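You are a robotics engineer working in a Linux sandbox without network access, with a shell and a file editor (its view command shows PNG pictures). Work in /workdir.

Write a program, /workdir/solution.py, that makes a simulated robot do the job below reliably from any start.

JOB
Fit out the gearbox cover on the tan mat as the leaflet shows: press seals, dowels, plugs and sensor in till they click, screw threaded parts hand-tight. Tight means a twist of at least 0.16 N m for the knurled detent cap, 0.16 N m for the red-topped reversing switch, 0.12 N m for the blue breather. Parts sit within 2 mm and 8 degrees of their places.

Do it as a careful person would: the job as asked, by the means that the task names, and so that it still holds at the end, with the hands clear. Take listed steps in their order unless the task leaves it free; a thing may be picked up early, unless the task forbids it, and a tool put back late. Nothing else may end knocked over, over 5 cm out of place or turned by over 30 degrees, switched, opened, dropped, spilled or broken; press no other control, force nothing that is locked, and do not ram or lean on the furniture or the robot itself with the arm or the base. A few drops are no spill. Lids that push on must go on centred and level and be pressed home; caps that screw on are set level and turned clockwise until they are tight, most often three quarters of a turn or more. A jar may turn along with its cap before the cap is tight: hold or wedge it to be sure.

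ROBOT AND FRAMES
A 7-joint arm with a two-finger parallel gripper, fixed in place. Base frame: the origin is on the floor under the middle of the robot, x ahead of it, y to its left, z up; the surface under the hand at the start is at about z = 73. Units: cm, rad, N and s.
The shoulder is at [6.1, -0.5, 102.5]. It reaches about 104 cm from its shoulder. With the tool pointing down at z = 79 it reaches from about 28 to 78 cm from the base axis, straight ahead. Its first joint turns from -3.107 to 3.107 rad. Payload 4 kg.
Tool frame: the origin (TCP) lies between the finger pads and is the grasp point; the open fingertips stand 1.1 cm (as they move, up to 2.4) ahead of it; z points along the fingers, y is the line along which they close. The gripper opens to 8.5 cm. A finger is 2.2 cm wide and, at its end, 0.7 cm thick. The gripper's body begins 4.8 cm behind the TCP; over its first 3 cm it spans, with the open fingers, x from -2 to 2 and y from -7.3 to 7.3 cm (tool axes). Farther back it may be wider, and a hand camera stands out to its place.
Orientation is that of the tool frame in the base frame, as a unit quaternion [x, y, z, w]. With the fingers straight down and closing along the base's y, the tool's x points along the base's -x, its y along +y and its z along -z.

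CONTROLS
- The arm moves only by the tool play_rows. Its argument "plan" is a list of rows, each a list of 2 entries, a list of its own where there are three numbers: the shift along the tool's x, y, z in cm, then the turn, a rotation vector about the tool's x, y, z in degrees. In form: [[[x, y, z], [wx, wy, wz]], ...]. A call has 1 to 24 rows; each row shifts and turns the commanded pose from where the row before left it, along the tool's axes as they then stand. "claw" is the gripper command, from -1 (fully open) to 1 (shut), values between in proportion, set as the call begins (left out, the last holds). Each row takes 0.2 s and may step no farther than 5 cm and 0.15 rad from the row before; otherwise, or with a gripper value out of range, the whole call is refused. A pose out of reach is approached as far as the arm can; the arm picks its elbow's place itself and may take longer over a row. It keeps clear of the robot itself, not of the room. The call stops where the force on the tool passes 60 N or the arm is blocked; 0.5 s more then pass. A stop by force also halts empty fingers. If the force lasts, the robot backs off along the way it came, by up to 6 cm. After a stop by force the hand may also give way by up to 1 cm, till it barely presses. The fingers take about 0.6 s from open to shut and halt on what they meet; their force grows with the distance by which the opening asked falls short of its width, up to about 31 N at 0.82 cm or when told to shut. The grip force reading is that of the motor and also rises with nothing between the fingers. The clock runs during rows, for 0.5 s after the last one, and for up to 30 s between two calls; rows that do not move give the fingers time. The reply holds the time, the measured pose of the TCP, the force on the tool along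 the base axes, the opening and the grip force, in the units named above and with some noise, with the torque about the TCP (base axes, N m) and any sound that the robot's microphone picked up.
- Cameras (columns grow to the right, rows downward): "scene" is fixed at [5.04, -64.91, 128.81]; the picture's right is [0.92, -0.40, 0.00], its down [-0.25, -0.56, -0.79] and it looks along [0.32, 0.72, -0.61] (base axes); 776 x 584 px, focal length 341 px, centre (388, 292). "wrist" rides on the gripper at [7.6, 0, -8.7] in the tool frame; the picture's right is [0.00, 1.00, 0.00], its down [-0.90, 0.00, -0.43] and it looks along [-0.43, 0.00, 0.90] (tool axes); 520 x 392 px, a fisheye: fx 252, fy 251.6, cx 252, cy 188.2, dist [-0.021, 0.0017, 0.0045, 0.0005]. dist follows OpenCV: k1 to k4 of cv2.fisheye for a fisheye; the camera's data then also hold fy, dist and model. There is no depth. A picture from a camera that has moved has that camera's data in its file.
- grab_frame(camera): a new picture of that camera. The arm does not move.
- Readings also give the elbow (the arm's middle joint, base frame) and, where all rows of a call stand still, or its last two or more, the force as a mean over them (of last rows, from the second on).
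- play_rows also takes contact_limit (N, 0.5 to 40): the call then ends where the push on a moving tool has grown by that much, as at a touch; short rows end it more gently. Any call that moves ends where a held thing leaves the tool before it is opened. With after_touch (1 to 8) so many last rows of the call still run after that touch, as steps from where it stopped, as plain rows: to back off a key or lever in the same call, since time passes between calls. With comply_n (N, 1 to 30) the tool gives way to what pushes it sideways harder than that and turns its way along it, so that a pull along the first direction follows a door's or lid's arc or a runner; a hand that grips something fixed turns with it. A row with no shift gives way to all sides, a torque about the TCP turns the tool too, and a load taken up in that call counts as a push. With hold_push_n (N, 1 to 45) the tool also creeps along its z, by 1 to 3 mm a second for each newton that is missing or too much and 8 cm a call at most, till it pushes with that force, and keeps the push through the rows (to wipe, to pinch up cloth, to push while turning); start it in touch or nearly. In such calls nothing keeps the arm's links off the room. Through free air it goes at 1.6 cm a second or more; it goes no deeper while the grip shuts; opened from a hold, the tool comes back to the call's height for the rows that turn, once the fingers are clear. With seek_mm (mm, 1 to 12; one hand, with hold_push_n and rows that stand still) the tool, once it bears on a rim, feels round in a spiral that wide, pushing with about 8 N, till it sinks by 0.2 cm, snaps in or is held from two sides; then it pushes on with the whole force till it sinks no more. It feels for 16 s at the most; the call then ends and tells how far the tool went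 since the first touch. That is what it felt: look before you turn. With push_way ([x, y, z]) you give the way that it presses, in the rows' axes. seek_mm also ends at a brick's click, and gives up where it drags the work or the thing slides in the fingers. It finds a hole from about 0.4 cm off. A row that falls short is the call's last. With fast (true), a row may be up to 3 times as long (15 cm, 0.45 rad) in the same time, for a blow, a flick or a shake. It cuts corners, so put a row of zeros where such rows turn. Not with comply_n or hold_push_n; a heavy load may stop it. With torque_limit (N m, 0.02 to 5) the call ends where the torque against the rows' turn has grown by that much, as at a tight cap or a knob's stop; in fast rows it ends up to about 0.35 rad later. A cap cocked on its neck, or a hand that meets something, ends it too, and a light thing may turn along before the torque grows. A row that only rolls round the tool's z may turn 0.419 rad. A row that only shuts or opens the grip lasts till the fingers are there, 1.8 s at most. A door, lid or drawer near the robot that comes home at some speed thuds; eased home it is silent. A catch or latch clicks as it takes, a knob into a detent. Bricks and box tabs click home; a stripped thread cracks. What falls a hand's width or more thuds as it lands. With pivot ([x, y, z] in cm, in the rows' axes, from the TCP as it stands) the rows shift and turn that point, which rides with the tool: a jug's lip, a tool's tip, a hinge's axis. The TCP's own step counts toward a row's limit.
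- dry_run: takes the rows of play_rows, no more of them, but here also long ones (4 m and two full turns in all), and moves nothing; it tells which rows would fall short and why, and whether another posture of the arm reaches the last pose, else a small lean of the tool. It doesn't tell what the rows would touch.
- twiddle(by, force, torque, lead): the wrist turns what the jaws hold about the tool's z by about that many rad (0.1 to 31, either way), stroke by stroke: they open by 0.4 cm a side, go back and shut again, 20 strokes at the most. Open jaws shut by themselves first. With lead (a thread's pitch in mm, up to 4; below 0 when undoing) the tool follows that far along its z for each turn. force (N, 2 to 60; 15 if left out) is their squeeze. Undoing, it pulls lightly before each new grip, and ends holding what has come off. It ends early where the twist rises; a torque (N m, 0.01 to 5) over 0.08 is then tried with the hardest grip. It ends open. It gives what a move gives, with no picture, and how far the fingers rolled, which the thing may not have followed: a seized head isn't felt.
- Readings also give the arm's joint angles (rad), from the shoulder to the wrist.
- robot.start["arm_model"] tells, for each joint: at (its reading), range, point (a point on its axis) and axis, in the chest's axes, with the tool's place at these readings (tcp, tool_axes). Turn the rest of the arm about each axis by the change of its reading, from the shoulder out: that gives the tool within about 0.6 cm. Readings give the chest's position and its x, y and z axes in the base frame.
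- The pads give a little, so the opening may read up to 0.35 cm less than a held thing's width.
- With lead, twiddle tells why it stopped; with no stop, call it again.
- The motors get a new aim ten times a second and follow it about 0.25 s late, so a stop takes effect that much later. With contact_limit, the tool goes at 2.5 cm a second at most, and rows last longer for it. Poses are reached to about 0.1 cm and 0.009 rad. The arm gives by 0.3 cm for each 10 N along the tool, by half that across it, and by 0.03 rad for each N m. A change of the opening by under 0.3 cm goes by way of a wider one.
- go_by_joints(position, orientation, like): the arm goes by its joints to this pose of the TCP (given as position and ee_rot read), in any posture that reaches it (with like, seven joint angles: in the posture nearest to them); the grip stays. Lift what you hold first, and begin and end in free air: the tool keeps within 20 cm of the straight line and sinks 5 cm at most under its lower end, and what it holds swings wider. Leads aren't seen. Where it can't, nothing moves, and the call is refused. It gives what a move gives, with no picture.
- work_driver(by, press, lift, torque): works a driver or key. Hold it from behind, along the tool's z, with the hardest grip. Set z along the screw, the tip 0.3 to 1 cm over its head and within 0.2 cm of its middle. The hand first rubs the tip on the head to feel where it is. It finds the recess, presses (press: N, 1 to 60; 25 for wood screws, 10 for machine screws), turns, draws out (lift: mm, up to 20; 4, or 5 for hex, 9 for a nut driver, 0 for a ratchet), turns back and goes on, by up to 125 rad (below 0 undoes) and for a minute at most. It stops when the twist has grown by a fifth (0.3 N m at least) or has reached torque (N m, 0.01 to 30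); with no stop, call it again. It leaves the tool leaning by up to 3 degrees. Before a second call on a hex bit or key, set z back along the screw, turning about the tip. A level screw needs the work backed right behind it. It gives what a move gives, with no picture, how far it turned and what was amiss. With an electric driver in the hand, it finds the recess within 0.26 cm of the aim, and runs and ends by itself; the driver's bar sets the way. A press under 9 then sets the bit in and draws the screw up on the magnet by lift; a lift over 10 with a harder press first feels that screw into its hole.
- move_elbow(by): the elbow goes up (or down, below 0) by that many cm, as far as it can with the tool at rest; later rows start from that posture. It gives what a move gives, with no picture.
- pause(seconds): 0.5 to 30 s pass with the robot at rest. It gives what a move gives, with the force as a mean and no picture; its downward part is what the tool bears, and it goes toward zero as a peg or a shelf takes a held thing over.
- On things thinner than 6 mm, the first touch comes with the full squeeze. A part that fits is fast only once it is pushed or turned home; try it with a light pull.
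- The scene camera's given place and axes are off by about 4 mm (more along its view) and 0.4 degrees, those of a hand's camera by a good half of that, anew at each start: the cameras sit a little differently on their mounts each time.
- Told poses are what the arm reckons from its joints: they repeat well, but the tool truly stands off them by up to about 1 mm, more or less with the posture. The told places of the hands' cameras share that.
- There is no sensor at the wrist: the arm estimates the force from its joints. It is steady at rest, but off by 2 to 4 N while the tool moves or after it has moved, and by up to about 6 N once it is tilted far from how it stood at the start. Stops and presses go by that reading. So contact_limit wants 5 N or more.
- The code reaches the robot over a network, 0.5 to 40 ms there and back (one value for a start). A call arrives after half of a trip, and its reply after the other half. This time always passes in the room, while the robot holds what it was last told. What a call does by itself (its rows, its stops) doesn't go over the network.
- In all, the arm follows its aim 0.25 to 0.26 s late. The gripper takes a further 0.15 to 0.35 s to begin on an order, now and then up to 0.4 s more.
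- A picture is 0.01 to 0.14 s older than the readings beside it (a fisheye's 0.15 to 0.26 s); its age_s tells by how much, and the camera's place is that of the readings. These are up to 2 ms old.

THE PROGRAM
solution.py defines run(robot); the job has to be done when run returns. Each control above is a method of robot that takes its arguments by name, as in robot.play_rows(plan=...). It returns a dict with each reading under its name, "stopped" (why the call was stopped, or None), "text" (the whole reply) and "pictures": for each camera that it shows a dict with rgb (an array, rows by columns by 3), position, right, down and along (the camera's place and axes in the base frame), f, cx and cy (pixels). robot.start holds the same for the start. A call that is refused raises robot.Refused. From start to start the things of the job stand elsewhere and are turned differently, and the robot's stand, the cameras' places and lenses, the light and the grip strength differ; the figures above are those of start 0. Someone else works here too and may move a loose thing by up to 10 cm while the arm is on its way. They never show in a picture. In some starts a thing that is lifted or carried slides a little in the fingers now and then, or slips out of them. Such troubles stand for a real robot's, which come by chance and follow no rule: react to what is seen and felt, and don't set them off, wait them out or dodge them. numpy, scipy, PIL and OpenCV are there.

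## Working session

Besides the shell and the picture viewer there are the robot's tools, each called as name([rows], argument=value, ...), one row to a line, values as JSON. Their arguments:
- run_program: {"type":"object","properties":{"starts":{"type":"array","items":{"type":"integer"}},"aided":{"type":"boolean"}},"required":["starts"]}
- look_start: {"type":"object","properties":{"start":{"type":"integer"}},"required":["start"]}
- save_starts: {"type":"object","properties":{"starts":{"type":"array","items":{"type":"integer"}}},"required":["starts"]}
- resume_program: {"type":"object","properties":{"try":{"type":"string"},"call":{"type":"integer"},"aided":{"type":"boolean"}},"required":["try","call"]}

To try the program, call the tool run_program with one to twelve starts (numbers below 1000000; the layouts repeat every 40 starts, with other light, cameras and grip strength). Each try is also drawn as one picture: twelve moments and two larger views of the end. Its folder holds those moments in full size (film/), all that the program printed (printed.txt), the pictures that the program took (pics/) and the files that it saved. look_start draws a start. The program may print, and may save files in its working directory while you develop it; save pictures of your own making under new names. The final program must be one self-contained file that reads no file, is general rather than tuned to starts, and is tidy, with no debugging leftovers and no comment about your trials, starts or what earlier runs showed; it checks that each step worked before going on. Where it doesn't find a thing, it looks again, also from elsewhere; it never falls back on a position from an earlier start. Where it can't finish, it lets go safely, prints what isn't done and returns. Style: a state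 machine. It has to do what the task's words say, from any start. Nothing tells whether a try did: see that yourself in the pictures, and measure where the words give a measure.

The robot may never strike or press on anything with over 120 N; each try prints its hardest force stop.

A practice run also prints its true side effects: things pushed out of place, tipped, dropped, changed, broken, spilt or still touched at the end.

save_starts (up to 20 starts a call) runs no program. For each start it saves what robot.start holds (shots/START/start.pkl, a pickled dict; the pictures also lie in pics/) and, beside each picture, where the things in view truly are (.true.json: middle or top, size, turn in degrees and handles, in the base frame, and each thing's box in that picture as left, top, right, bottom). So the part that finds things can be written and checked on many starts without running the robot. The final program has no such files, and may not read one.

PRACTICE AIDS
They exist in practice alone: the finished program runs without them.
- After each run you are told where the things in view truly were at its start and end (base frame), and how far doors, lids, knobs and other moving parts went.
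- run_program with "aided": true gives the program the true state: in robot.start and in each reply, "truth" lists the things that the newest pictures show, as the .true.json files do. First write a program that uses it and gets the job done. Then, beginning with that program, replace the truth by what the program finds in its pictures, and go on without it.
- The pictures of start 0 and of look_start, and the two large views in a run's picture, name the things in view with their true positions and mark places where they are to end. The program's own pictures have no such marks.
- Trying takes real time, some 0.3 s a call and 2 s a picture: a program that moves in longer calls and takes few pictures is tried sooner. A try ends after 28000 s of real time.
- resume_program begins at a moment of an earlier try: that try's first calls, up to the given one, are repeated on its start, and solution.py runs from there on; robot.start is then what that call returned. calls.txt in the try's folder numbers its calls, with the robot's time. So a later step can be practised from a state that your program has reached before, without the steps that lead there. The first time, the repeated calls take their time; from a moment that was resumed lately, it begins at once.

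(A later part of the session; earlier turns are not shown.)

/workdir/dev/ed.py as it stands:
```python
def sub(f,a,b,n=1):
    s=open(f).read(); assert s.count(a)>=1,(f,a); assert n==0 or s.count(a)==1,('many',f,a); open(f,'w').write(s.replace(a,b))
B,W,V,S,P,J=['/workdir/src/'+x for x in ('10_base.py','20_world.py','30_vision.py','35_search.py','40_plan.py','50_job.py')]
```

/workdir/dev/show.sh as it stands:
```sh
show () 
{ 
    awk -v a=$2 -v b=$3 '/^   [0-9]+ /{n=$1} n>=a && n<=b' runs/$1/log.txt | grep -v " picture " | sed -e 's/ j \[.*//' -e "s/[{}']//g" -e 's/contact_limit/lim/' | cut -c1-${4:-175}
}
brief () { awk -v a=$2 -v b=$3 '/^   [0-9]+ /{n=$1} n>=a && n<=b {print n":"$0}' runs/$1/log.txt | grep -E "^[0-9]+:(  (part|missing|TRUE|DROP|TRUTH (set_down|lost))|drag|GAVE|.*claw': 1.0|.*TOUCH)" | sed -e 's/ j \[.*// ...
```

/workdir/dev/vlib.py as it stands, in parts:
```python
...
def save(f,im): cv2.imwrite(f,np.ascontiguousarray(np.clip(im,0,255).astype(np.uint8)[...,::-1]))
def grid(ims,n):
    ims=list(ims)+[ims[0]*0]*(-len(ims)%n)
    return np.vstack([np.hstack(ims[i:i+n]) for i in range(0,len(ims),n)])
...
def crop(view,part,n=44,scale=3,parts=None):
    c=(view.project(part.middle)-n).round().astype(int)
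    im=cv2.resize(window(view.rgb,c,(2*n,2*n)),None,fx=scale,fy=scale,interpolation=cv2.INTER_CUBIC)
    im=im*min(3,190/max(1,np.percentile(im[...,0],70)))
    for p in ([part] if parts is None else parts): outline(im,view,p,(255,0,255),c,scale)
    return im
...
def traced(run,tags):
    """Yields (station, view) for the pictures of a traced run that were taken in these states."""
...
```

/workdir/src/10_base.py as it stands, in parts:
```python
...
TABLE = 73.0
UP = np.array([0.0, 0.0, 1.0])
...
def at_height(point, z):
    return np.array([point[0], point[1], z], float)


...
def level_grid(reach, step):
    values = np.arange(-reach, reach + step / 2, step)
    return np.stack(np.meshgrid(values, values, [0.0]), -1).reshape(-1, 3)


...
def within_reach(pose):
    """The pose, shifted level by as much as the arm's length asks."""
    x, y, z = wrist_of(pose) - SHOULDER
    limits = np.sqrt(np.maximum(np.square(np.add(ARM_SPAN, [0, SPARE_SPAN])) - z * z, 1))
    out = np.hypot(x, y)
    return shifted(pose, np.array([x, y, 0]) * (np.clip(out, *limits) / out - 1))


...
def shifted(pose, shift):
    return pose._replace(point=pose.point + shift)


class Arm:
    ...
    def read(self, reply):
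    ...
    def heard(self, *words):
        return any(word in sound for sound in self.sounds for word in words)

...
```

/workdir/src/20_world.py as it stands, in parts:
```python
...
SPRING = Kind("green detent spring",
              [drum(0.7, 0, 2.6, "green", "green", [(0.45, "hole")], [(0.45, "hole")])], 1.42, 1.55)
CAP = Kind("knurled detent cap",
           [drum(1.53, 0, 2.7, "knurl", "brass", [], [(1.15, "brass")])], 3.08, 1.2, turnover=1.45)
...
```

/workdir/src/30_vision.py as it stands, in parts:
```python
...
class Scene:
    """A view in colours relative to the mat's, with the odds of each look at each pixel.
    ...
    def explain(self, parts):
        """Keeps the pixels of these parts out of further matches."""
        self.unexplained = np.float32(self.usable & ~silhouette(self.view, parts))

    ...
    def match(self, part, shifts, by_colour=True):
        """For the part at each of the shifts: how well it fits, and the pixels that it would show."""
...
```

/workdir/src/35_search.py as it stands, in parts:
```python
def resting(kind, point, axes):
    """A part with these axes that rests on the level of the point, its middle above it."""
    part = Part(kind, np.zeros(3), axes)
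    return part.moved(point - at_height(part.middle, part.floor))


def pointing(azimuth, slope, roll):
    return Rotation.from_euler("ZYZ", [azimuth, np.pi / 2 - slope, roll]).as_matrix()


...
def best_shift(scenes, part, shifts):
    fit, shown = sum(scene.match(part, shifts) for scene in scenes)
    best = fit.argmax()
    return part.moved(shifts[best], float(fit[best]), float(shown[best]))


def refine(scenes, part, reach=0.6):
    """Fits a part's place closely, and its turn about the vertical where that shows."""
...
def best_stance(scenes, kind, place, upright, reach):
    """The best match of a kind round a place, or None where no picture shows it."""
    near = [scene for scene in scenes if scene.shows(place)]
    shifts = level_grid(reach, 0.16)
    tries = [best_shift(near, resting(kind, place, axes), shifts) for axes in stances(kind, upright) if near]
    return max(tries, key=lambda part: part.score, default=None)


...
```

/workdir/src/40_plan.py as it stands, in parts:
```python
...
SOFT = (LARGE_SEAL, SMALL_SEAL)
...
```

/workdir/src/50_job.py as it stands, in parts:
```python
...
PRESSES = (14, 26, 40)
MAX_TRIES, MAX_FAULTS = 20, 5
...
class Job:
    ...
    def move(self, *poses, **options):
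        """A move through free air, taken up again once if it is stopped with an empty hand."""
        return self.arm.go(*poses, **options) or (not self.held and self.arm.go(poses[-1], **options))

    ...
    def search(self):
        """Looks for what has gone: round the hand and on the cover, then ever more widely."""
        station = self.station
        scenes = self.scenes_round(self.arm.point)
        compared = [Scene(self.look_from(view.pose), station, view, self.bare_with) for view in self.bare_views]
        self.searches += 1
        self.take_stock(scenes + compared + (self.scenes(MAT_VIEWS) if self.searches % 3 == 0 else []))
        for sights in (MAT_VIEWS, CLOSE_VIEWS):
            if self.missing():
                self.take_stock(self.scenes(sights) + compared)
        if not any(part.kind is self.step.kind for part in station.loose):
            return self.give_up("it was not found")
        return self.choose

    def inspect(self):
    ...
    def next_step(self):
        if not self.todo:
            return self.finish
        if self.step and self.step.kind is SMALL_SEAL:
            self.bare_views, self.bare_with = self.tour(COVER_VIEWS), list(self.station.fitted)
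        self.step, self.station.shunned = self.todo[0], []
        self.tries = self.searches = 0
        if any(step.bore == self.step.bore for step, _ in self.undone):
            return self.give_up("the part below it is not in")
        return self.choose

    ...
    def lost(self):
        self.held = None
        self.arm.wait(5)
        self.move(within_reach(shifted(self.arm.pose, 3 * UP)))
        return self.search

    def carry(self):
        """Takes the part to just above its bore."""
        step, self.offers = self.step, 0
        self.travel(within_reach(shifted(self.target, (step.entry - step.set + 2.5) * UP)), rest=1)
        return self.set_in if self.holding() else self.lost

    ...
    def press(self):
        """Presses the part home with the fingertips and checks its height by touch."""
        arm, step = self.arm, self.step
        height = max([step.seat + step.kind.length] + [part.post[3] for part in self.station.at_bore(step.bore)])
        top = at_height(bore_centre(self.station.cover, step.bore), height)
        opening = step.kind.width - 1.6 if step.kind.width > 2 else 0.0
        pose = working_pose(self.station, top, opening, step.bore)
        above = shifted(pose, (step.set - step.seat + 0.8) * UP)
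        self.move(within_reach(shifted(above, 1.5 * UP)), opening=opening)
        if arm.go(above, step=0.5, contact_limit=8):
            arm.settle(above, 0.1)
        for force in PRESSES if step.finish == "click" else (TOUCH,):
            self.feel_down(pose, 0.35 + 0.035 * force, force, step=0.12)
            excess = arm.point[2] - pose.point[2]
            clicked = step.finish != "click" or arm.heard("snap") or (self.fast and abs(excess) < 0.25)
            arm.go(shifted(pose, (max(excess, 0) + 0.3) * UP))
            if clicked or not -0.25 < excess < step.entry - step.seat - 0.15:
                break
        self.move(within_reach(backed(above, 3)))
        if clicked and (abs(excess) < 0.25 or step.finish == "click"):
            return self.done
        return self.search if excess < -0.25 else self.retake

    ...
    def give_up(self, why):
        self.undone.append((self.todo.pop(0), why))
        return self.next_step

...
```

```bash
cd /workdir && . dev/show.sh; python dev/sum.py runs/020_start162 runs/020_start165 | grep -i "small oil"; for s in 162 165; do n=$(awk '/^   [0-9]+ /{n=$1} /^set_in small oil/{print n; exit}' runs/020_start$s/log.txt); show 020_start$s $n $((n+16)) 200; done
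```

```text
  small oil seal/small @146: OK press retake take_out lost search <GAVE UP it was not found>
  small oil seal/small @253: approach pick carry lost search <GAVE UP it was not found>
   155 t287 20  p[52.28, 33.48, 82.71] f[-1, -1, 0] w3.55 g3.3 
set_in small oil seal/small sw -30 tilt 0
  TRUTH set_in [52.2, 33.5, 80.6] yaw 59.0 tilt 0 z [80.0, 81.2] from bore [-0.04  0.09] in hand off [-0.03 -0.03 -0.  ]
   157 t289 5 lim: 8 p[52.34, 33.32, 80.62] f[-2, 0, 1] w3.55 g2.9 
   158 t289 1  p[52.34, 33.51, 80.61] f[-1, -1, 0] w3.55 g3.1 
   159 t290 1  p[52.23, 33.35, 80.58] f[-1, 0, 0] w3.55 g3.4 
   160 t291 1  p[52.37, 33.42, 80.7] f[-2, 0, 0] w3.55 g3.1 
   161 t292 2 claw: 0.08 p[52.33, 33.47, 80.74] f[-2, 0, 0] w3.91 g0.0 
   162 t297 22  p[52.44, 33.42, 80.25] f[0, -3, 8] w4.05 g3.1 
   163 t299 3 claw: -0.22 p[52.43, 33.4, 80.2] f[-1, 0, 0] w5.24 g0.0 
   164 t300 2  p[52.25, 33.44, 81.7] f[-2, 1, -1] w5.24 g0.1 
   165 t301 2  p[52.24, 33.4, 83.7] f[-1, 0, 0] w5.24 g0.1 
press small oil seal/small sw -30 tilt 0
  TRUTH press [52.3, 33.6, 77.8] yaw 58.0 tilt 10 z [76.7, 79.0] from bore [0.06 0.19]
   167 t302 5 claw: 0.32 p[52.29, 33.39, 82.9] f[-1, 0, 1] w2.96 g0.1 
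   168 t304 4 lim: 8 p[52.2, 33.34, 81.29] f[-1, -1, 0] w2.96 g0.0 
   169 t306 15 lim: 14 p[52.3, 33.37, 80.91] f[-2, -1, 0] w2.96 g0.1 stopped in row 11: TOUCH
   170 t307 1  p[52.19, 33.47, 81.27] f[-1, -1, -1] w2.96 g0.0 
   171 t308 1  p[52.22, 33.4, 84.25] f[-2, -1, -1] w2.96 g0.0 
retake small oil seal/small sw 0 tilt -0
   17 t33 8 claw: -1.0 p[29.27, 29.54, 90.92] f[-1, 3, -1] w8.51 g0.1 
   19 t35 8 claw: -1.0 p[42.24, 10.65, 90.91] f[0, 2, 0] w8.51 g0.0 
   21 t37 8 claw: -1.0 p[63.93, -2.55, 90.88] f[-1, 1, -1] w8.51 g0.0 
   23 t39 7 claw: -1.0 p[81.09, 11.28, 90.25] f[-1, 1, 0] w8.51 g0.1 
  missing [] odd []
next_step  sw 0 tilt 18
choose large ball bearing/large sw 0 tilt 18
approach large ball bearing/large sw 0 tilt 18
   25 t72 13 claw: -0.46 p[46.34, 41.07, 81.82] f[0, 1, 1] w6.19 g0.1 
pick large ball bearing/large sw 0 tilt 0
  part [46.39 41.11 73.  ] axis [0. 0. 1.] q 1.52 grip cost 0.00 w 4.7 open 6.2 tilt 0
   27 t74 1 claw: -0.46 p[46.43, 41.15, 79.9] f[1, 0, 1] w6.19 g0.1 
   28 t74 1  p[46.38, 41.09, 78.12] f[1, 1, 1] w6.23 g0.1 
   29 t76 5 lim: 10 p[46.39, 41.14, 75.79] f[0, 2, 2] w6.19 g0.0 
   30 t78 3 claw: 1.0 p[46.39, 41.15, 75.82] f[0, 2, 2] w4.64 g22.6 
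   31 t79 4  p[46.37, 41.11, 78.85] f[-1, 2, -1] w4.64 g21.5 
carry large ball bearing/large sw -0 tilt 0
  TRUTH carry [46.4, 41.1, 76.8] yaw 157.0 tilt 0 z [76.0, 77.5] from bore [-5.62 12.03] in hand off [ 0.04  0.03 -0.02]
  DROP cover at [53.3 36.3 81. ] local [ 6.2 13.  81. ] tilt 21
   33 t81 5  p[53.28, 36.39, 81.07] f[-1, 2, 0] w4.64 g21.1 
   34 t82 4 claw: -0.56 p[53.32, 36.34, 81.06] f[-1, 2, 1] w6.69 g0.1 
   35 t83 1  p[53.24, 36.36, 83.02] f[1, 2, 0] w6.69 g0.0 
lost large ball bearing/large sw 11 tilt 21
  TRUTH lost [55.0, 39.2, 74.3] yaw 149.0 tilt 16 z [73.0, 75.7] from bore [ 2.98 10.13] in hand off [-0.   -0.55  7.25]
   37 t85 5  p[53.23, 36.36, 83.0] f[1, 2, 1] w6.69 g0.0 
   38 t86 1  p[53.26, 36.29, 86.04] f[1, 2, 0] w6.69 g0.0 
search large ball bearing/large sw 11 tilt 21
   39 t88 12 claw: -1.0 p[49.42, 39.56, 84.91] f[0, 2, 0] w8.47 g0.2 
   41 t93 18 claw: -1.0 p[52.36, 29.28, 84.9] f[-1, 1, 2] w8.47 g0.0 
   43 t98 24 claw: -1.0 p[60.35, 22.44, 85.94] f[0, 1, 0] w8.47 g0.0 
   44 t99 1 claw: -1.0 p[60.35, 22.45, 85.96] f[0, 1, 0] w8.47 g0.1 
   46 t101 6 claw: -1.0 p[49.17, 31.73, 85.91] f[2, 2, 0] w8.47 g0.0 
   48 t105 13 claw: -1.0 p[51.67, 19.19, 92.0] f[1, 2, 1] w8.47 g0.1 
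   50 t109 16 claw: -1.0 p[54.85, 22.13, 85.74] f[0, 1, 3] w8.47 g0.1 
   52 t111 6 claw: -1.0 p[63.72, 11.7, 85.98] f[0, 0, 1] w8.47 g0.1 
  missing [] odd [(large ball b, [54.9, 39.0, 74.5], [0.19, 0.3, 0.94], 7416, 6211)]
choose large ball bearing/large sw 92 tilt 12
  TRUE [([55.0, 39.2, 74.3], 16)]
inspect large ball bearing/large sw 92 tilt 12
   54 t133 20 claw: -1.0 p[51.11, 42.31, 84.9] f[1, 1, 0] w8.47 g0.1 
   56 t137 18 claw: -1.0 p[54.16, 32.06, 84.85] f[0, 0, 1] w8.47 g0.1 
  missing [] odd []
choose large ball bearing/large sw 62 tilt 12
  TRUE [([55.0, 39.2, 74.3], 16)]
approach large ball bearing/large sw 62 tilt 12
   58 t146 7 claw: -0.46 p[53.87, 36.34, 81.46] f[0, 0, 2] w6.19 g0.1 
pick large ball bearing/large sw 31 tilt 26
  part [54.98 39.19 73.  ] axis [0. 0. 1.] q 1.53 grip cost 2.89 w 4.7 open 6.2 tilt 26
   60 t150 1 claw: -0.46 p[54.18, 37.11, 79.53] f[0, 0, 2] w6.19 g0.0 
   61 t151 1  p[54.44, 37.85, 78.09] f[0, 1, 2] w6.19 g0.1 
   62 t152 5 lim: 10 p[54.79, 38.7, 75.95] f[0, 2, 3] w6.19 g0.0 
   63 t154 3 claw: 1.0 p[54.76, 38.7, 75.98] f[-1, 2, 3] w4.64 g21.4 
   64 t156 4  p[54.78, 38.67, 78.9] f[0, 2, 0] w4.6 g20.5 
set_down large ball bearing/large sw 30 tilt 26
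  TRUTH set_down [55.0, 39.2, 77.2] yaw 147.0 tilt 16 z [75.8, 78.7] from bore [ 2.98 10.13] in hand off [ 0.27  0.01 -0.46]
   66 t158 8  p[40.89, 37.27, 78.61] f[2, 2, 1] w4.6 g20.8 
   67 t160 5 lim: 8 p[41.05, 37.33, 76.55] f[1, 1, 0] w4.6 g20.9 
   68 t162 8 lim: 5 p[40.95, 37.3, 75.97] f[-1, 2, 3] w4.6 g21.0 stopped in row 8: TOUCH
   69 t164 3 claw: -0.37 p[40.95, 37.3, 75.98] f[-1, 3, 3] w5.85 g0.1 
   70 t164 2  p[40.58, 36.47, 77.7] f[0, 2, 0] w5.85 g0.1 
   71 t165 2  p[40.19, 35.59, 79.55] f[-2, 2, 2] w5.85 g0.1 
choose large ball bearing/large sw 15 tilt 26
   72 t168 7  p[44.46, 16.6, 103.85] f[1, 1, 0] w5.85 g0.1 
   73 t170 go_by_joints  p[44.51, 16.58, 104.03] f[-2, 0, 0] w5.85 g0.0 
approach large ball bearing/large sw -0 tilt 0
   74 t173 9 claw: -0.46 p[41.02, 37.78, 81.89] f[0, 1, 0] w6.23 g0.0 
pick large ball bearing/large sw -0 tilt -0
  part [41.36 38.08 73.  ] axis [0. 0. 1.] q 1.48 grip cost 0.00 w 4.7 open 6.2 tilt 0
   76 t174 1 claw: -0.46 p[41.44, 38.08, 79.83] f[0, 1, 1] w6.23 g0.0 
   77 t175 1  p[41.38, 38.07, 78.11] f[0, 0, 1] w6.23 g0.1 
   78 t176 5 lim: 10 p[41.33, 38.09, 75.83] f[1, 1, 1] w6.23 g0.0 
   79 t178 3 claw: 1.0 p[41.34, 38.09, 75.94] f[0, 1, 0] w4.67 g21.8 
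   80 t179 4  p[41.34, 38.14, 78.95] f[0, 1, -1] w3.65 g0.0 
carry large ball bearing/large sw 0 tilt 0
  TRUTH carry [41.6, 37.9, 73.8] yaw 141.0 tilt 0 z [73.0, 74.5] from bore [-10.42   8.83] in hand off [-0.03  0.37  2.96]
   82 t180 8  p[42.39, 37.22, 79.21] f[1, 0, 0] w0.0 g17.7 stopped in row 2: the held thing left the tool; the commanded pose is now the measured one
lost large ball bearing/large sw 0 tilt 0
  TRUTH lost [41.6, 37.9, 73.8] yaw 141.0 tilt 0 z [73.0, 74.5] from bore [-10.42   8.83] in hand off [-0.09 -1.07  3.21]
   84 t182 5  p[42.15, 37.4, 79.14] f[0, 1, 1] w0.0 g18.0 
   85 t182 1  p[42.11, 37.4, 82.16] f[-1, 1, 0] w0.0 g17.7 
search large ball bearing/large sw 0 tilt 0
   86 t185 11 claw: -1.0 p[38.03, 39.85, 84.97] f[1, 1, -1] w8.51 g0.1 
   88 t189 19 claw: -1.0 p[42.05, 30.6, 84.91] f[0, 1, 1] w8.51 g0.0 
   90 t195 24 claw: -1.0 p[59.57, 22.66, 85.8] f[-1, 1, 0] w8.51 g0.2 
   91 t196 3 claw: -1.0 p[60.35, 22.4, 85.91] f[1, 0, 1] w8.51 g0.1 
   93 t198 6 claw: -1.0 p[49.17, 31.66, 85.98] f[1, 2, -1] w8.51 g0.1 
   95 t202 13 claw: -1.0 p[51.61, 19.16, 91.99] f[0, 2, 0] w8.51 g0.1 
   97 t206 16 claw: -1.0 p[54.91, 22.05, 85.78] f[0, 0, 2] w8.51 g0.0 
   99 t208 6 claw: -1.0 p[63.68, 11.79, 85.93] f[0, 1, 0] w8.51 g0.0 
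  missing [] odd []
choose large ball bearing/large sw 92 tilt 12
  TRUE [([41.6, 37.9, 73.8], 0)]
approach large ball bearing/large sw 92 tilt 12
   101 t224 11 claw: -0.46 p[41.57, 37.87, 81.88] f[1, 1, 0] w6.19 g0.1 
pick large ball bearing/large sw 0 tilt -0
  part [41.61 37.91 73.  ] axis [0. 0. 1.] q 1.42 grip cost 0.00 w 4.7 open 6.2 tilt 0
   103 t225 1 claw: -0.46 p[41.69, 38.0, 79.93] f[0, 0, 1] w6.19 g0.0 
   104 t226 1  p[41.59, 37.83, 78.01] f[0, 1, 0] w6.19 g0.0 
   105 t228 5 lim: 10 p[41.63, 37.95, 75.9] f[0, 0, 3] w6.19 g0.0 
   106 t229 3 claw: 1.0 p[41.55, 37.94, 75.91] f[0, 0, 0] w4.67 g22.0 
   107 t230 4  p[41.62, 37.92, 79.01] f[0, 1, -1] w4.67 g21.9 
carry large ball bearing/large sw -0 tilt 0
  TRUTH carry [41.6, 37.9, 76.8] yaw 141.0 tilt 0 z [76.1, 77.6] from bore [-10.42   8.83] in hand off [-0.05 -0.    0.05]
   109 t233 8  p[52.0, 28.97, 82.27] f[1, 1, -2] w4.67 g21.9 
set_in large ball bearing/large sw 0 tilt 0
  TRUTH set_in [52.0, 29.0, 80.1] yaw 127.0 tilt 0 z [79.4, 80.9] from bore [-0.02 -0.07] in hand off [-0.01 -0.03  0.01]
   111 t234 5 lim: 8 p[52.02, 29.09, 80.2] f[0, 1, 0] w4.67 g21.5 
   112 t236 8 lim: 6 p[52.05, 29.11, 79.16] f[0, 1, 2] w4.67 g21.5 
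   113 t238 3 claw: -0.26 p[52.05, 29.11, 79.17] f[0, 2, 2] w5.43 g0.0 
   114 t239 2  p[52.03, 29.07, 81.17] f[-1, 1, -1] w5.43 g0.0 
   115 t240 2  p[52.03, 29.15, 83.14] f[0, 0, 0] w5.43 g0.1 
press large ball bearing/large sw 0 tilt -0
  TRUTH press [52.1, 29.1, 77.0] yaw 127.0 tilt 0 z [76.2, 77.7] from bore [0.08 0.03]
   117 t241 1 claw: 0.27 p[51.99, 29.13, 82.34] f[-1, 2, 1] w3.12 g0.0 
   118 t242 4 lim: 8 p[52.0, 29.01, 80.75] f[1, 0, 0] w3.12 g0.0 
   119 t245 11 lim: 6 p[52.01, 28.95, 80.03] f[0, 2, 2] w3.12 g0.4 stopped in row 10: TOUCH
   120 t246 1  p[52.05, 29.14, 80.26] f[-1, 1, 0] w3.12 g0.1 
   121 t246 1  p[51.97, 28.99, 83.87] f[0, 2, 1] w3.12 g0.0 
done large ball bearing/large sw 0 tilt 0
  TRUTH done [52.1, 29.1, 77.0] yaw 127.0 tilt 0 z [76.2, 77.7] from bore [0.08 0.03]
next_step large ball bearing/large sw 0 tilt 0
choose small ball bearing/small sw 0 tilt 0
approach small ball bearing/small sw 0 tilt 0
   123 t249 8 claw: -0.18 p[53.43, 4.37, 81.99] f[0, 1, 0] w5.05 g0.1 
pick small ball bearing/small sw -0 tilt 0
  part [53.55  4.34 73.  ] axis [0. 0. 1.] q 1.43 grip cost 0.00 w 3.5 open 5.0 tilt 0
   125 t250 1 claw: -0.18 p[53.55, 4.36, 80.08] f[-1, 0, 0] w5.05 g0.0 
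   126 t251 1  p[53.49, 4.35, 78.21] f[0, 1, 3] w5.05 g0.1 
   127 t252 5 lim: 10 p[53.59, 4.32, 76.04] f[0, 1, 2] w5.05 g0.1 
   128 t254 3 claw: 1.0 p[53.54, 4.32, 76.07] f[-1, 1, 0] w3.38 g21.9 
   129 t255 4  p[53.6, 4.36, 79.17] f[-1, 1, -1] w3.38 g21.6 
carry small ball bearing/small sw -1 tilt 0
  TRUTH carry [53.7, 4.4, 76.8] yaw -132.0 tilt 0 z [76.1, 77.5] from bore [ -5.67 -21.83] in hand off [ 0.08 -0.03  0.  ]
   131 t258 13  p[59.15, 26.24, 82.42] f[1, 1, 0] w3.38 g21.8 
set_in small ball bearing/small sw 0 tilt -0
  TRUTH set_in [59.2, 26.3, 79.9] yaw -109.0 tilt 0 z [79.2, 80.6] from bore [-0.17  0.07] in hand off [ 0.07 -0.03  0.15]
   133 t260 5 lim: 8 p[59.47, 26.21, 80.28] f[1, 0, 0] w3.38 g21.8 
   134 t261 1  p[59.34, 26.27, 80.45] f[0, 1, 0] w3.38 g22.0 
   135 t263 8 lim: 6 p[59.38, 26.25, 79.44] f[0, 3, 2] w3.38 g22.1 stopped in row 8: TOUCH
   136 t265 3 claw: 0.04 p[59.33, 26.17, 79.43] f[1, 1, 0] w4.1 g0.0 
   137 t266 2  p[59.38, 26.22, 81.55] f[0, 1, -2] w4.1 g0.0 
   138 t267 2  p[59.41, 26.2, 83.44] f[0, 0, 0] w4.1 g0.1 
press small ball bearing/small sw -0 tilt -0
  TRUTH press [59.4, 26.3, 76.9] yaw -110.0 tilt 0 z [76.2, 77.6] from bore [0.03 0.07]
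   140 t268 1 claw: 0.55 p[59.33, 26.22, 82.3] f[1, 0, 1] w1.94 g0.0 
   141 t269 4 lim: 8 p[59.35, 26.21, 80.69] f[-1, 1, 0] w1.94 g0.0 
   142 t272 11 lim: 6 p[59.3, 26.21, 80.0] f[-1, 2, 2] w1.94 g0.0 stopped in row 11: TOUCH
   143 t273 1  p[59.5, 26.25, 80.32] f[0, 1, 1] w1.94 g0.0 
   144 t274 1  p[59.28, 26.26, 83.84] f[1, 0, 0] w1.94 g0.0 
done small ball bearing/small sw 0 tilt 0
  TRUTH done [59.4, 26.3, 76.9] yaw -110.0 tilt 0 z [76.2, 77.6] from bore [0.03 0.07]
next_step small ball bearing/small sw 0 tilt 0
choose large oil seal/large sw 0 tilt 0
approach large oil seal/large sw 0 tilt 0
   146 t277 10 claw: -0.69 p[43.13, 45.75, 80.6] f[0, 0, 3] w7.18 g0.0 
pick large oil seal/large sw -72 tilt -30
  part [39.76 46.94 73.  ] axis [0. 0. 1.] q 1.60 grip cost 3.29 w 5.7 open 7.2 tilt -30
   148 t278 1 claw: -0.69 p[42.2, 46.03, 78.92] f[0, 0, 3] w7.18 g0.1 
   149 t279 1  p[41.34, 46.46, 77.48] f[0, 1, 4] w7.18 g0.1 
   150 t280 5 lim: 10 p[40.23, 46.7, 75.32] f[1, 1, 2] w7.18 g0.1 
   151 t281 1  p[40.25, 46.8, 75.61] f[0, -2, 2] w7.18 g0.0 
   152 t282 1  p[40.29, 46.68, 75.46] f[0, 1, 3] w7.18 g0.1 
   153 t283 1  p[40.23, 46.82, 75.49] f[1, 0, 3] w7.18 g0.1 
   154 t284 3 claw: -0.08 p[40.3, 46.84, 75.58] f[1, 1, 6] w4.75 g2.8 
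   155 t286 4  p[40.28, 46.77, 78.5] f[0, 0, 1] w4.71 g1.7 
set_down large oil seal/large sw -75 tilt -30
  TRUTH set_down [39.7, 47.0, 76.6] yaw -6.0 tilt 0 z [75.9, 77.2] from bore [-12.32  17.93] in hand off [-0.11 -0.01 -0.03]
  DROP flip at [42.4 44.6 77. ] local [ 4.4 26.6 77. ] tilt 77
   157 t291 19  p[42.34, 44.64, 77.01] f[0, 4, 5] w4.71 g2.2 
   158 t292 4 claw: -0.81 p[42.43, 44.59, 76.99] f[0, 3, 5] w7.71 g0.1 
   159 t293 1  p[42.38, 44.58, 78.93] f[1, 3, 4] w7.71 g0.1 
lost large oil seal/large sw 5 tilt 77
  TRUTH lost [41.7, 44.2, 73.6] yaw -142.0 tilt 180 z [73.0, 74.2] from bore [-10.32  15.13] in hand off [-5.87 -0.37 -1.49]
   161 t295 5  p[42.38, 44.59, 78.98] f[1, 3, 4] w7.71 g0.1 
   162 t296 1  p[42.41, 44.53, 81.96] f[2, 2, 4] w7.71 g0.1 
search large oil seal/large sw 5 tilt 77
   163 t300 11  p[44.59, 16.71, 103.95] f[0, 1, 1] w7.71 g0.0 
   165 t302 5  p[44.43, 16.57, 104.02] f[0, 1, -1] w7.71 g0.1 
   166 t305 11 claw: -1.0 p[39.81, 39.8, 89.13] f[0, 1, 1] w8.51 g0.0 
   168 t307 7  p[44.42, 16.56, 104.07] f[0, 1, 0] w8.51 g0.1 
   169 t320 go_by_joints  p[44.47, 16.58, 104.01] f[0, 0, 2] w8.51 g0.0 
   170 t324 14 claw: -1.0 p[42.8, 37.77, 84.79] f[1, 0, 2] w8.51 g0.0 
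   172 t329 24 claw: -1.0 p[59.67, 23.13, 86.06] f[0, 1, 0] w8.51 g0.0 
   173 t330 3 claw: -1.0 p[60.37, 22.57, 86.06] f[0, 0, 0] w8.51 g0.0 
   175 t332 6 claw: -1.0 p[49.23, 31.54, 86.07] f[0, 1, 1] w8.51 g0.0 
   177 t336 13 claw: -1.0 p[51.68, 19.23, 92.0] f[-2, 2, 1] w8.51 g0.0 
   179 t340 15 claw: -1.0 p[54.9, 22.04, 85.79] f[-1, 0, 3] w8.51 g0.2 
   181 t342 6 claw: -1.0 p[63.75, 11.85, 85.95] f[-2, 0, 3] w8.51 g0.1 
  missing [] odd [(large oil se, [41.7, 44.0, 73.6], [0.0, 0.0, -1.0], 12707, 7971)]
choose large oil seal/large sw 92 tilt 12
  TRUE [([41.7, 44.2, 73.6], 180)]
inspect large oil seal/large sw 92 tilt 12
   183 t354 18 claw: -1.0 p[37.59, 46.12, 84.81] f[1, 0, 1] w8.51 g0.0 
   185 t358 19 claw: -1.0 p[42.07, 37.37, 84.84] f[-1, 0, 2] w8.51 g0.2 
  missing [] odd [(large oil se, [41.7, 44.1, 73.6], [0.0, 0.0, -1.0], 12239, 7376)]
choose large oil seal/large sw 62 tilt 12
  TRUE [([41.7, 44.2, 73.6], 180)]
approach large oil seal/large sw 62 tilt 12
   187 t365 12 claw: -0.69 p[43.01, 45.86, 81.01] f[1, -1, 1] w7.18 g0.1 
pick large oil seal/large sw 0 tilt -20
  part [41.7  44.07 74.2 ] axis [ 0.  0. -1.] q 1.10 grip cost 7.63 w 5.7 open 7.2 tilt -20
   189 t368 1 claw: -0.69 p[42.72, 45.27, 79.25] f[1, 0, 1] w7.18 g0.1 
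   190 t368 1  p[42.3, 44.83, 77.48] f[0, -2, 1] w7.18 g0.0 
   191 t370 5 lim: 10 p[41.8, 44.21, 75.28] f[1, 1, 0] w7.18 g0.0 
   192 t372 3 claw: -0.08 p[41.88, 44.21, 75.38] f[1, -1, 3] w4.71 g2.5 
   193 t373 4  p[41.83, 44.2, 78.33] f[0, 0, -1] w4.71 g1.5 
set_down large oil seal/large sw 0 tilt -20
  TRUTH set_down [41.7, 44.1, 76.5] yaw -141.0 tilt 180 z [75.9, 77.2] from bore [-10.32  15.03] in hand off [ 0.08 -0.04  0.02]
   195 t379 15  p[41.45, 41.33, 78.55] f[2, 3, 6] w4.71 g1.9 
   196 t380 5 lim: 8 p[41.55, 41.34, 76.78] f[1, 2, 6] w4.71 g2.3 stopped in row 5: TOUCH
   197 t382 3 claw: -0.62 p[41.55, 41.34, 76.77] f[1, 2, 6] w6.88 g0.1 
   198 t383 2  p[40.71, 39.55, 77.09] f[2, 3, 5] w6.88 g0.1 
   199 t384 2  p[39.85, 37.72, 77.45] f[3, 4, 6] w6.88 g0.0 
inspect large oil seal/large sw 17 tilt 80
   200 t389 12  p[44.53, 16.57, 103.98] f[-2, 0, 2] w6.88 g0.2 
```

```bash
cd /workdir && . dev/show.sh; show 020_start162 171 184 170; echo; show 020_start165 258 266 170;  python - <<'EOF'
import glob,re,numpy as np
# every seal press in the traced runs: state of the seal before, touch height, snap
for f in sorted(glob.glob('/workdir/runs/0[12][0-9]_*/log.txt')):
    if int(f.split('/')[-2][:3])<12: continue
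    L=open(f).read().split('\n')
    for i,l in enumerate(L):
        if re.match(r'press (\w+) oil seal',l):
            blk=[]
            for k in L[i+1:i+14]:
                if re.match(r'[a-z_]+ ',k): nxt=k.split()[0]; break
                blk.append(k)
            pre=[k for k in L[i-12:i] if 'snap' in k]
            t=[re.search(r'tilt (\d+)',k)[1] for k in blk if 'TRUTH press' in k and 'tilt' in k]
            z=[(int(re.search(r"limit': (\d+)",k)[1]),float(re.search(r'p\[.*?, .*?, (.*?)\]',k)[1]),'snap' in k) for k in blk if re.search(r"limit': (14|26|40)",k)]
            if nxt!='done' or (t and int(t[0])>3) or len(z)>1: print(f.split('/')[-2],l.split()[1],t,'presnap' if pre else '',z,nxt)
EOF
```

```text
   171 t308 1  p[52.22, 33.4, 84.25] f[-2, -1, -1] w2.96 g0.0 
retake small oil seal/small sw 0 tilt -0
  TRUTH retake [52.3, 33.3, 77.6] yaw 59.0 tilt 0 z [77.0, 78.2] from bore [ 0.06 -0.11]
   173 t309 5 claw: -0.29 p[52.47, 33.42, 83.27] f[-1, -1, 0] w5.57 g0.2 
   174 t311 8 lim: 8 p[52.38, 33.43, 80.23] f[-1, 0, 0] w5.57 g0.0 
   175 t313 3 claw: 0.2 p[52.39, 33.45, 80.32] f[0, 0, 2] w3.44 g0.0 heard: snap
take_out small oil seal/small sw -30 tilt 0
  TRUTH take_out [52.3, 33.4, 77.5] yaw 59.0 tilt 0 z [76.9, 78.0] from bore [ 0.06 -0.01] in hand off [-0.07  0.04  0.71]
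   177 t315 7 lim: 15 p[52.32, 33.39, 82.67] f[-1, 0, -1] w3.44 g0.1 
lost small oil seal/small sw -30 tilt 0
  TRUTH lost [52.3, 33.4, 77.5] yaw 59.0 tilt 0 z [76.9, 78.0] from bore [ 0.06 -0.01] in hand off [-0.01 -0.01  3.06]
   179 t316 5  p[52.32, 33.4, 82.66] f[-1, 0, -1] w3.44 g0.1 
   180 t317 1  p[52.37, 33.39, 85.72] f[0, 0, -1] w3.44 g0.1 
search small oil seal/small sw -30 tilt 0
   181 t319 7 claw: -1.0 p[48.57, 36.83, 84.98] f[0, 0, 1] w8.47 g0.1 
   183 t323 18 claw: -1.0 p[51.25, 26.4, 84.81] f[-1, 0, 1] w8.47 g0.0 

   258 t501 5 lim: 10 p[71.06, -11.56, 75.57] f[0, 0, 2] w6.0 g0.0 
   259 t503 3 claw: 0.2 p[71.04, -11.62, 75.64] f[0, 2, 2] w3.61 g3.9 
   260 t504 4  p[70.97, -11.64, 78.57] f[0, 1, -1] w3.61 g3.1 
carry small oil seal/small sw 135 tilt 0
  TRUTH carry [71.1, -11.7, 76.5] yaw 170.0 tilt 0 z [75.9, 77.1] from bore [ 11.73 -37.93] in hand off [-0.16  0.07 -0.02]
   262 t509 21  p[59.35, 26.26, 82.56] f[0, 0, 2] w3.38 g0.1 stopped in row 21: the held thing left the tool; the commanded pose is now the measured one
lost small oil seal/small sw -15 tilt 0
  TRUTH lost [59.4, 26.3, 77.6] yaw 56.0 tilt 1 z [77.0, 78.3] from bore [0.03 0.07] in hand off [ 0.02 -0.04  2.87]
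   264 t511 5  p[59.35, 26.24, 82.55] f[0, 0, 2] w3.38 g0.1 
   265 t512 1  p[59.33, 26.29, 85.58] f[2, 1, 0] w3.38 g0.1 
search small oil seal/small sw -15 tilt 0
   266 t514 9 claw: -1.0 p[55.88, 30.42, 84.95] f[1, 1, 0] w8.51 g0.1 
012_start10 large ['11']  [(14, 81.08, False)] retake
012_start10 large ['23']  [(14, 80.05, False)] search
012_start10 small ['24']  [(14, 80.18, False), (26, 80.1, False)] search
017_start51 large ['9']  [(14, 80.77, False), (26, 80.34, True)] done
017_start51 small ['9']  [(14, 80.41, True)] done
017_start53 large ['8']  [(14, 80.42, True)] done
017_start66 large ['8']  [(14, 80.32, True)] done
017_start66 small ['12']  [(14, 81.07, False)] retake
020_start161 small ['10']  [(14, 80.79, False), (26, 80.36, True)] done
020_start162 small ['10']  [(14, 80.91, False)] retake
020_start170 small ['10']  [(14, 80.34, True)] done
```

```bash
cd /workdir && export OMP_NUM_THREADS=1 && python - <<'EOF'
exec(open('/workdir/dev/ed.py').read())
sub(J,'''        if not any(part.kind is self.step.kind for part in station.loose):
            return self.give_up("it was not found")
        return self.choose
''','''        if any(part.kind is self.step.kind for part in station.loose):
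            return self.choose
        self.tries += MAX_TRIES // 2
        may_be_in = self.released and self.step.kind is not SPRING and self.tries <= MAX_TRIES
        return self.press if may_be_in else self.give_up("it was not found")
''')
sub(J,'''        """Looks for what has gone: round the hand and on the cover, then ever more widely."""''',
'''        """Looks for what has gone: round the hand, on the cover, ever more widely, and last by touch in its bore."""''')
sub(J,'''        self.step, self.station.shunned = self.todo[0], []
''','''        self.step, self.station.shunned, self.released = self.todo[0], [], None
''')
sub(J,'''        self.move(within_reach(shifted(self.arm.pose, 3 * UP)))
        return self.search
''','''        self.move(within_reach(shifted(self.arm.pose, 3 * UP)))
        return self.press if self.arm.heard("snap") else self.search
''')
sub(J,'''        step, self.offers = self.step, 0
''','''        step, self.offers, self.released = self.step, 0, (self.target, self.held)
''')
sub(J,'''        self.move(within_reach(shifted(above, 1.5 * UP)), opening=opening)
''','''        near = np.linalg.norm(arm.point - above.point) < 6
        (self.move if near else self.travel)(within_reach(shifted(above, 1.5 * UP)), opening=opening)
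''')
sub(J,'''            if clicked or not -0.25 < excess < step.entry - step.seat - 0.15:
                break
''','''            proud = excess > step.entry - step.seat - 0.15 and not (step.kind in SOFT and force == PRESSES[0])
            if clicked or proud or excess < -0.25:
                break
''')
EOF
odd () { awk -v a=$2 -v b=$3 '/^   [0-9]+ /{n=$1} n>=a && n<=b {print n":"$0}' runs/$1/log.txt | grep -E "^[0-9]+:  (missing|TRUE|part|TRUTH (lost|set_down))" | sed -e "s/[{}']//g" -e 's/from bore.*in hand/hand/' -e 's/missing \[\] odd//' | cut -c1-${4:-140}; }
declare -f odd >> dev/show.sh
echo 160; odd 020_start160 567 640; echo 162; odd 020_start162 389 480; echo 177; odd 020_start177 466 540; echo 179; odd 020_start179 185 330
```

```text
160
572:  TRUTH lost [40.3, 35.8, 74.6] yaw -143.0 tilt 49 z [72.4, 76.9] hand off [-3.01  0.31  1.61]
591:   [(red-topped r, [40.3, 35.8, 74.7], [-0.56, -0.4, 0.73], 3922, 3792)]
591:  TRUE [([40.3, 35.8, 74.6], 49)]
595:  missing [red-topped reversing switch] odd []
610:   [(red-topped r, [40.3, 35.7, 74.7], [-0.56, -0.4, 0.73], 4027, 3687)]
610:  TRUE [([40.3, 35.8, 74.6], 49)]
614:  missing [red-topped reversing switch] odd []
639:   [(red-topped r, [40.3, 35.7, 74.7], [-0.56, -0.4, 0.73], 5995, 4912)]
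639:  TRUE [([40.3, 35.8, 74.6], 49)]
162
393:  TRUTH lost [58.3, 4.2, 74.5] yaw -81.0 tilt 90 z [72.6, 76.4] hand off [-3.29 -1.14  1.66]
411:   []
411:  TRUE [([58.3, 4.2, 74.5], 90)]
416:   []
416:  TRUE [([58.3, 4.2, 74.5], 90)]
418:  part [58.25  4.14 73.  ] axis [0. 0. 1.] q 1.05 grip cost 0.00 w 3.08 open 4.6 tilt 0
432:  TRUTH set_down [57.1, 30.5, 83.4] yaw -60.0 tilt 90 z [81.5, 85.3] hand off [ 0.15 -0.01 -0.16]
442:   []
442:  TRUE [([57.2, 3.1, 74.5], 90)]
444:  part [57.07  3.26 73.  ] axis [0. 0. 1.] q 0.97 grip cost 0.00 w 3.08 open 4.6 tilt 0
459:  TRUTH set_down [58.0, 30.7, 83.4] yaw -59.0 tilt 90 z [81.5, 85.3] hand off [ 0.24  0.03 -0.08]
469:   []
469:  TRUE [([57.3, 3.2, 74.5], 90)]
471:  part [57.25  3.28 73.  ] axis [0. 0. 1.] q 0.96 grip cost 0.00 w 3.08 open 4.6 tilt 0
177
470:  TRUTH lost [74.4, 22.3, 74.3] yaw 168.0 tilt 0 z [73.0, 75.7] hand off [-1.33  0.6   8.02]
496:   []
496:  TRUE [([74.4, 22.3, 74.3], 0)]
500:  missing [knurled detent cap] odd []
514:   []
514:  TRUE [([74.4, 22.3, 74.3], 0)]
518:  missing [knurled detent cap] odd []
179
189:  TRUTH lost [62.0, 28.1, 78.1] yaw 176.0 tilt 41 z [75.9, 80.2] hand off [-1.5   0.12  4.72]
205:   [(blue breathe, [75.3, 8.3, 74.1], [-0.73, 0.59, 0.34], 4422, 1980), (small oil se, [61.9, 28.2, 77.1], [-0.43, 0.19, -0.88], 8267, 5
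205:  TRUE [([62.0, 28.1, 78.1], 41)]
206:  part [62.16 28.09 77.63] axis [-0.43  0.19 -0.88] q 1.64 grip cost 15.17 w 4.454117472420883 open 6.3 tilt -30
212:  TRUTH set_down [62.2, 28.1, 81.2] yaw -178.0 tilt 46 z [78.8, 83.5] hand off [-0.75 -0.02 -0.81]
224:   [(blue breathe, [75.3, 8.3, 74.1], [-0.73, 0.59, 0.34], 4422, 1980), (small oil se, [38.6, 40.7, 73.6], [-0.0, -0.0, -1.0], 9262, 456
224:  TRUE [([38.6, 40.8, 73.6], 180)]
228:  part [38.56 40.64 74.1 ] axis [-0. -0. -1.] q 1.70 grip cost 7.37 w 4.5 open 6.0 tilt -30
235:  TRUTH set_down [38.6, 40.7, 76.4] yaw -154.0 tilt 180 z [75.9, 77.0] hand off [ 0.13 -0.05 -0.01]
250:   [(blue breathe, [75.3, 8.3, 74.1], [-0.73, 0.59, 0.34], 4422, 1980), (small oil se, [43.0, 43.5, 73.6], [-0.0, -0.0, -1.0], 8578, 423
250:  TRUE [([43.0, 43.5, 73.6], 180)]
254:  part [42.93 43.4  74.1 ] axis [-0. -0. -1.] q 1.70 grip cost 7.63 w 4.5 open 6.0 tilt -20
260:  TRUTH set_down [43.0, 43.5, 76.4] yaw 158.0 tilt 180 z [75.8, 77.0] hand off [ 0.11 -0.09 -0.03]
271:   [(blue breathe, [75.3, 8.3, 74.1], [-0.73, 0.59, 0.34], 4422, 1980), (small oil se, [42.3, 44.1, 73.6], [-0.0, -0.0, -1.0], 9167, 455
271:  TRUE [([42.3, 44.1, 73.6], 180)]
275:  part [42.23 44.   74.1 ] axis [-0. -0. -1.] q 1.71 grip cost 7.63 w 4.5 open 6.0 tilt -20
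282:  TRUTH set_down [42.2, 44.1, 76.4] yaw 141.0 tilt 180 z [75.9, 77.0] hand off [ 0.15 -0.09 -0.01]
293:   [(blue breathe, [75.3, 8.3, 74.1], [-0.73, 0.59, 0.34], 4422, 1980), (small oil se, [42.4, 43.6, 73.6], [-0.0, -0.0, -1.0], 9223, 455
293:  TRUE [([42.5, 43.6, 73.6], 180)]
297:  part [42.41 43.55 74.1 ] axis [-0. -0. -1.] q 1.65 grip cost 7.63 w 4.5 open 6.0 tilt -20
306:  TRUTH set_down [42.4, 43.6, 76.5] yaw 111.0 tilt 179 z [75.9, 77.1] hand off [ 0.08 -0.07 -0.06]
317:   [(blue breathe, [75.3, 8.3, 74.1], [-0.73, 0.59, 0.34], 4422, 1980), (small oil se, [42.6, 43.8, 73.6], [-0.0, -0.0, -1.0], 9168, 455
317:  TRUE [([42.6, 43.8, 73.6], 180)]
321:  part [42.55 43.7  74.1 ] axis [-0. -0. -1.] q 1.69 grip cost 7.63 w 4.5 open 6.0 tilt -20
330:  TRUTH set_down [42.6, 43.7, 76.5] yaw 87.0 tilt 179 z [75.9, 77.1] hand off [ 0.03 -0.01 -0.03]
```

```bash
cd /workdir && export OMP_NUM_THREADS=1 && cat > dev/turns.py <<'EOF'
"""Outcome of each set_down of a part that was not standing: true tilt before, pick tilt, release tilt, true tilt after."""
import glob,re,sys,collections
R=collections.defaultdict(list)
for f in sorted(sum((glob.glob(a+'/log.txt') for a in sys.argv[1:]),[])):
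    L=open(f).read().split('\n')
    for i,l in enumerate(L):
        m=re.match(r'set_down (.*?)/.* sw (\S+) tilt (\S+)',l)
        if not m or 'DROP' in ''.join(L[i:i+4]): continue
        t=[re.search(r'\[(.*?)\] yaw \S+ tilt (\d+)',k) for k in L[i+1:i+3] if 'TRUTH' in k]
        if not t or not t[0] or int(t[0][2])<20: continue
        for j in range(i+1,min(i+40,len(L))):
            if re.match(r'[a-z_]+ ',L[j]): break
        n=re.match(r'(\w+) .* tilt (\S+)',L[j])
        if n[1]!='inspect': continue
        a=next((k for k in L[j:j+30] if 'TRUE' in k),''); a=[int(x) for x in re.findall(r'\], (\d+)\)',a)]
        R[m[1]].append(f'{t[0][2]}:{m[3]}>{n[2]}={max(a) if a else "?"}')
for k,v in R.items():
    c=collections.Counter(v); print(k,' '.join(f'{x}x{n}' if n>1 else x for x,n in sorted(c.items(),key=lambda x:-int(x[0].split(':')[0]))))
EOF
python dev/turns.py 'runs/020_*' | cut -c1-700
cat > /tmp/t3.py <<'EOF'
exec(open('/workdir/dev/vlib.py').read())
L=[(s,v) for s,v in traced('/workdir/runs/020_start162',('inspect','approach')) if 411<v.x['n']<=418]
st=L[0][0]; p=[q for q in st.loose if q.kind is CAP][0]; st.loose.remove(p)
sc=[Scene(v,st) for s,v in L]
for s in sc: s.explain(st.loose)
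ims=[]
for S in (sc[:2],sc[2:]):
  for up in (True,False):
    f=refine(S,best_stance(S,CAP,at_height(p.middle,TABLE),up,1.6)); print(up,f.axes[:,2].round(2),round(f.score),round(f.shown),[round(float(s.match(f,np.zeros((1,3)),False)[0,0])) for s in S])
for a in np.radians(np.arange(0,360,30)):
    f=best_shift(sc[:2],resting(CAP,at_height(p.middle,TABLE),pointing(a,0,0)),level_grid(.6,.1)); print(round(np.degrees(a)),round(f.score),round(sum(float(s.match(f,np.zeros((1,3)),False)[0,0]) for s in sc[:2])),end=' | ')
ims=[crop(s.view,p,n=40,scale=3,parts=[]) for s in sc]
L=[(s,v) for s,v in traced('/workdir/runs/020_start177',('inspect',)) if 496<v.x['n']<=500]
p=[q for q in L[0][0].loose if q.kind is CAP][0]
ims+=[crop(v,p,n=40,scale=3) for s,v in L]
save('/tmp/a.png',grid(ims,5))
EOF
python /tmp/t3.py
```

```text
large oil seal 180:-35>80=0 180:-20>80=180x3 180:-30>80=0 180:60>-55=0x3 26:35>14=0
green detent spring 90:-10>68=180 89:-30>60=0 87:-30>60=0
blue breather 179:-40>80=180 179:-20>80=180 179:-30>80=70x2 119:-10>80=180 90:50>-40=0 90:-25>63=90 90:-5>65=70 89:-5>65=70 72:-5>-5=90 71:-5>66=0 70:-5>65=0 70:-5>64=0 70:10>68=0
yellow port plug 180:-20>80=0x2 180:-40>80=180 180:-30>80=90 90:-25>65=0 89:0>0=0 56:-5>51=55 55:0>55=0x2
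knurled detent cap 96:0>0=90 92:0>-12=90 91:-0>-0=90 90:0>0=90x4 90:-0>-0=90x3 90:0>-0=90x4 90:-0>0=90x2 86:0>0=90
red-topped reversing switch 90:-25>65=0 50:10>49=0
hollow dowel 94:-25>65=0 91:-10>68=0 90:-25>64=180 90:30>30=90 90:-25>65=1 90:0>68=0 90:-25>66=180 90:0>0=90 90:-25>65=180
small oil seal 180:-40>80=0x2 180:-25>80=180 180:-40>57=180 180:-30>80=180 180:-20>80=180x12 180:-20>80=? 179:-25>80=90 179:-30>80=180 179:-20>80=180x4 90:-25>64=0 46:-30>80=180 30:-25>-4=0
black speed sensor 103:0>80=95 94:-25>59=104 94:0>80=95 94:-34>64=0 92:-25>64=95 83:-30>66=0
detent plunger 97:-30>67=0x2 97:35>35=97 96:-0>-0=97
small ball bearing 37:10>48=0
True [0. 0. 1.] 3355 2360 [193, 178]
False [ 0.  0. -1.] 3399 2360 [227, 196]
True [0. 0. 1.] 1875 1793 [341]
False [ 0.  0. -1.] 1890 1793 [356]
0 -453 415 | 30 -1040 182 | 60 -1513 88 | 90 -568 395 | 120 -923 178 | 150 -1354 40 | 180 -454 413 | 210 -1039 157 | 240 -1514 86 | 270 -566 396 | 300 -923 178 | 330 -1354 40 | 
```

View /tmp/a.png

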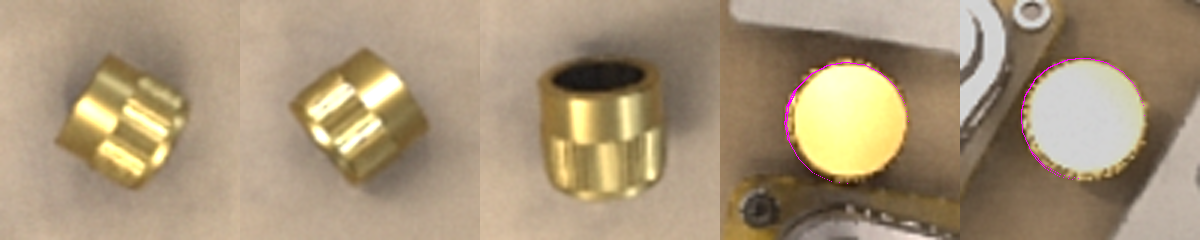

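```bash
cd /workdir && export OMP_NUM_THREADS=1 && cat dev/ev_fallen.py | head -40; cat dev/mkset.py; ls -la dev/*.pkl
```

```text
exec(open('/workdir/dev/vlib.py').read())
import re
for run in sorted(glob.glob('/workdir/runs/018_*')):
    n=0
    for l in open(run+'/log.txt'):
        m=re.match(r'   (\d+) ',l)
        if m: n=int(m[1])
        if 'DROP' in l:
            st,k,t,sc=search_at(run.split('/')[-1],n); t0=time.time()
            f=find_fallen(sc,st,k); s=f'{run[-3:]} {n} {k.name[-14:]:14} '
            if t:
                c=np.array(t['centre']); s+=f"z{c[2]} tilt {t['tilt']:3} "
                if f: s+=f"err {np.round(f.middle-c,1)} tilt {np.degrees(np.arccos(f.axes[2,2])):.0f} q {f.score/max(1,f.shown):.2f} mat {f.on_mat}"
                else: s+='NOT FOUND'
            else: s+='unseen '+(f'PHANTOM {f.middle.round(1)} {f.score:.0f} {f.shown:.0f}' if f else '')
            print(s,f'{time.time()-t0:.0f}s',flush=True)
"""Caches the scenes in which a part of known attitude shows closely: dev/set_NAME.pkl"""
exec(open('/workdir/dev/vlib.py').read())
out=[]
for run in sorted(glob.glob('/workdir/runs/01[78]_*')):
    d=pickle.load(open(run+'/data.pkl','rb')); seen={}
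    for i,x in enumerate(d['D']):
        if x['tag'] not in('inspect','approach','search'): continue
        for t in x['truth'] or []:
            if t['name'] in K and t['centre'][2]<75.5 and (t['tilt']>5 or ('018' in run and x['step'][0]==t['name'])):
                c=np.array(t['centre']); key=(t['name'],tuple((c/3).round()),t['tilt']//10,x['tag'])
                if np.linalg.norm(c-x['pic']['position'])>23.5 or seen.get(key,0)>=(2 if x['tag']=='inspect' else 1): continue
                v=View(x['pic'],types.SimpleNamespace(point=x['point'],axes=x['axes'],opening=x['opening'],pose=None),d['mount'])
                if not v.sees(v.project(c+ring(8))).all(): continue
                seen[key]=seen.get(key,0)+1
                out.append(dict(run=run.split('/')[-1],x={k:x[k] for k in x if k!='truth'},t=t,cover=d['cover'],mount=d['mount'],leaflet=d['leaflet']))
pickle.dump(out,open('/tmp/set.pkl','wb'))
import collections
print(sorted(collections.Counter((o['t']['name'][-12:],o['t']['tilt']//15*15) for o in out).items()))
-rw-r--r-- 1 agent agent     585 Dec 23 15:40 dev/ba3.pkl
-rw-r--r-- 1 agent agent    2176 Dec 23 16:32 dev/covers.pkl
-rw-r--r-- 1 agent agent 7558237 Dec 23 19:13 dev/samples.pkl
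```

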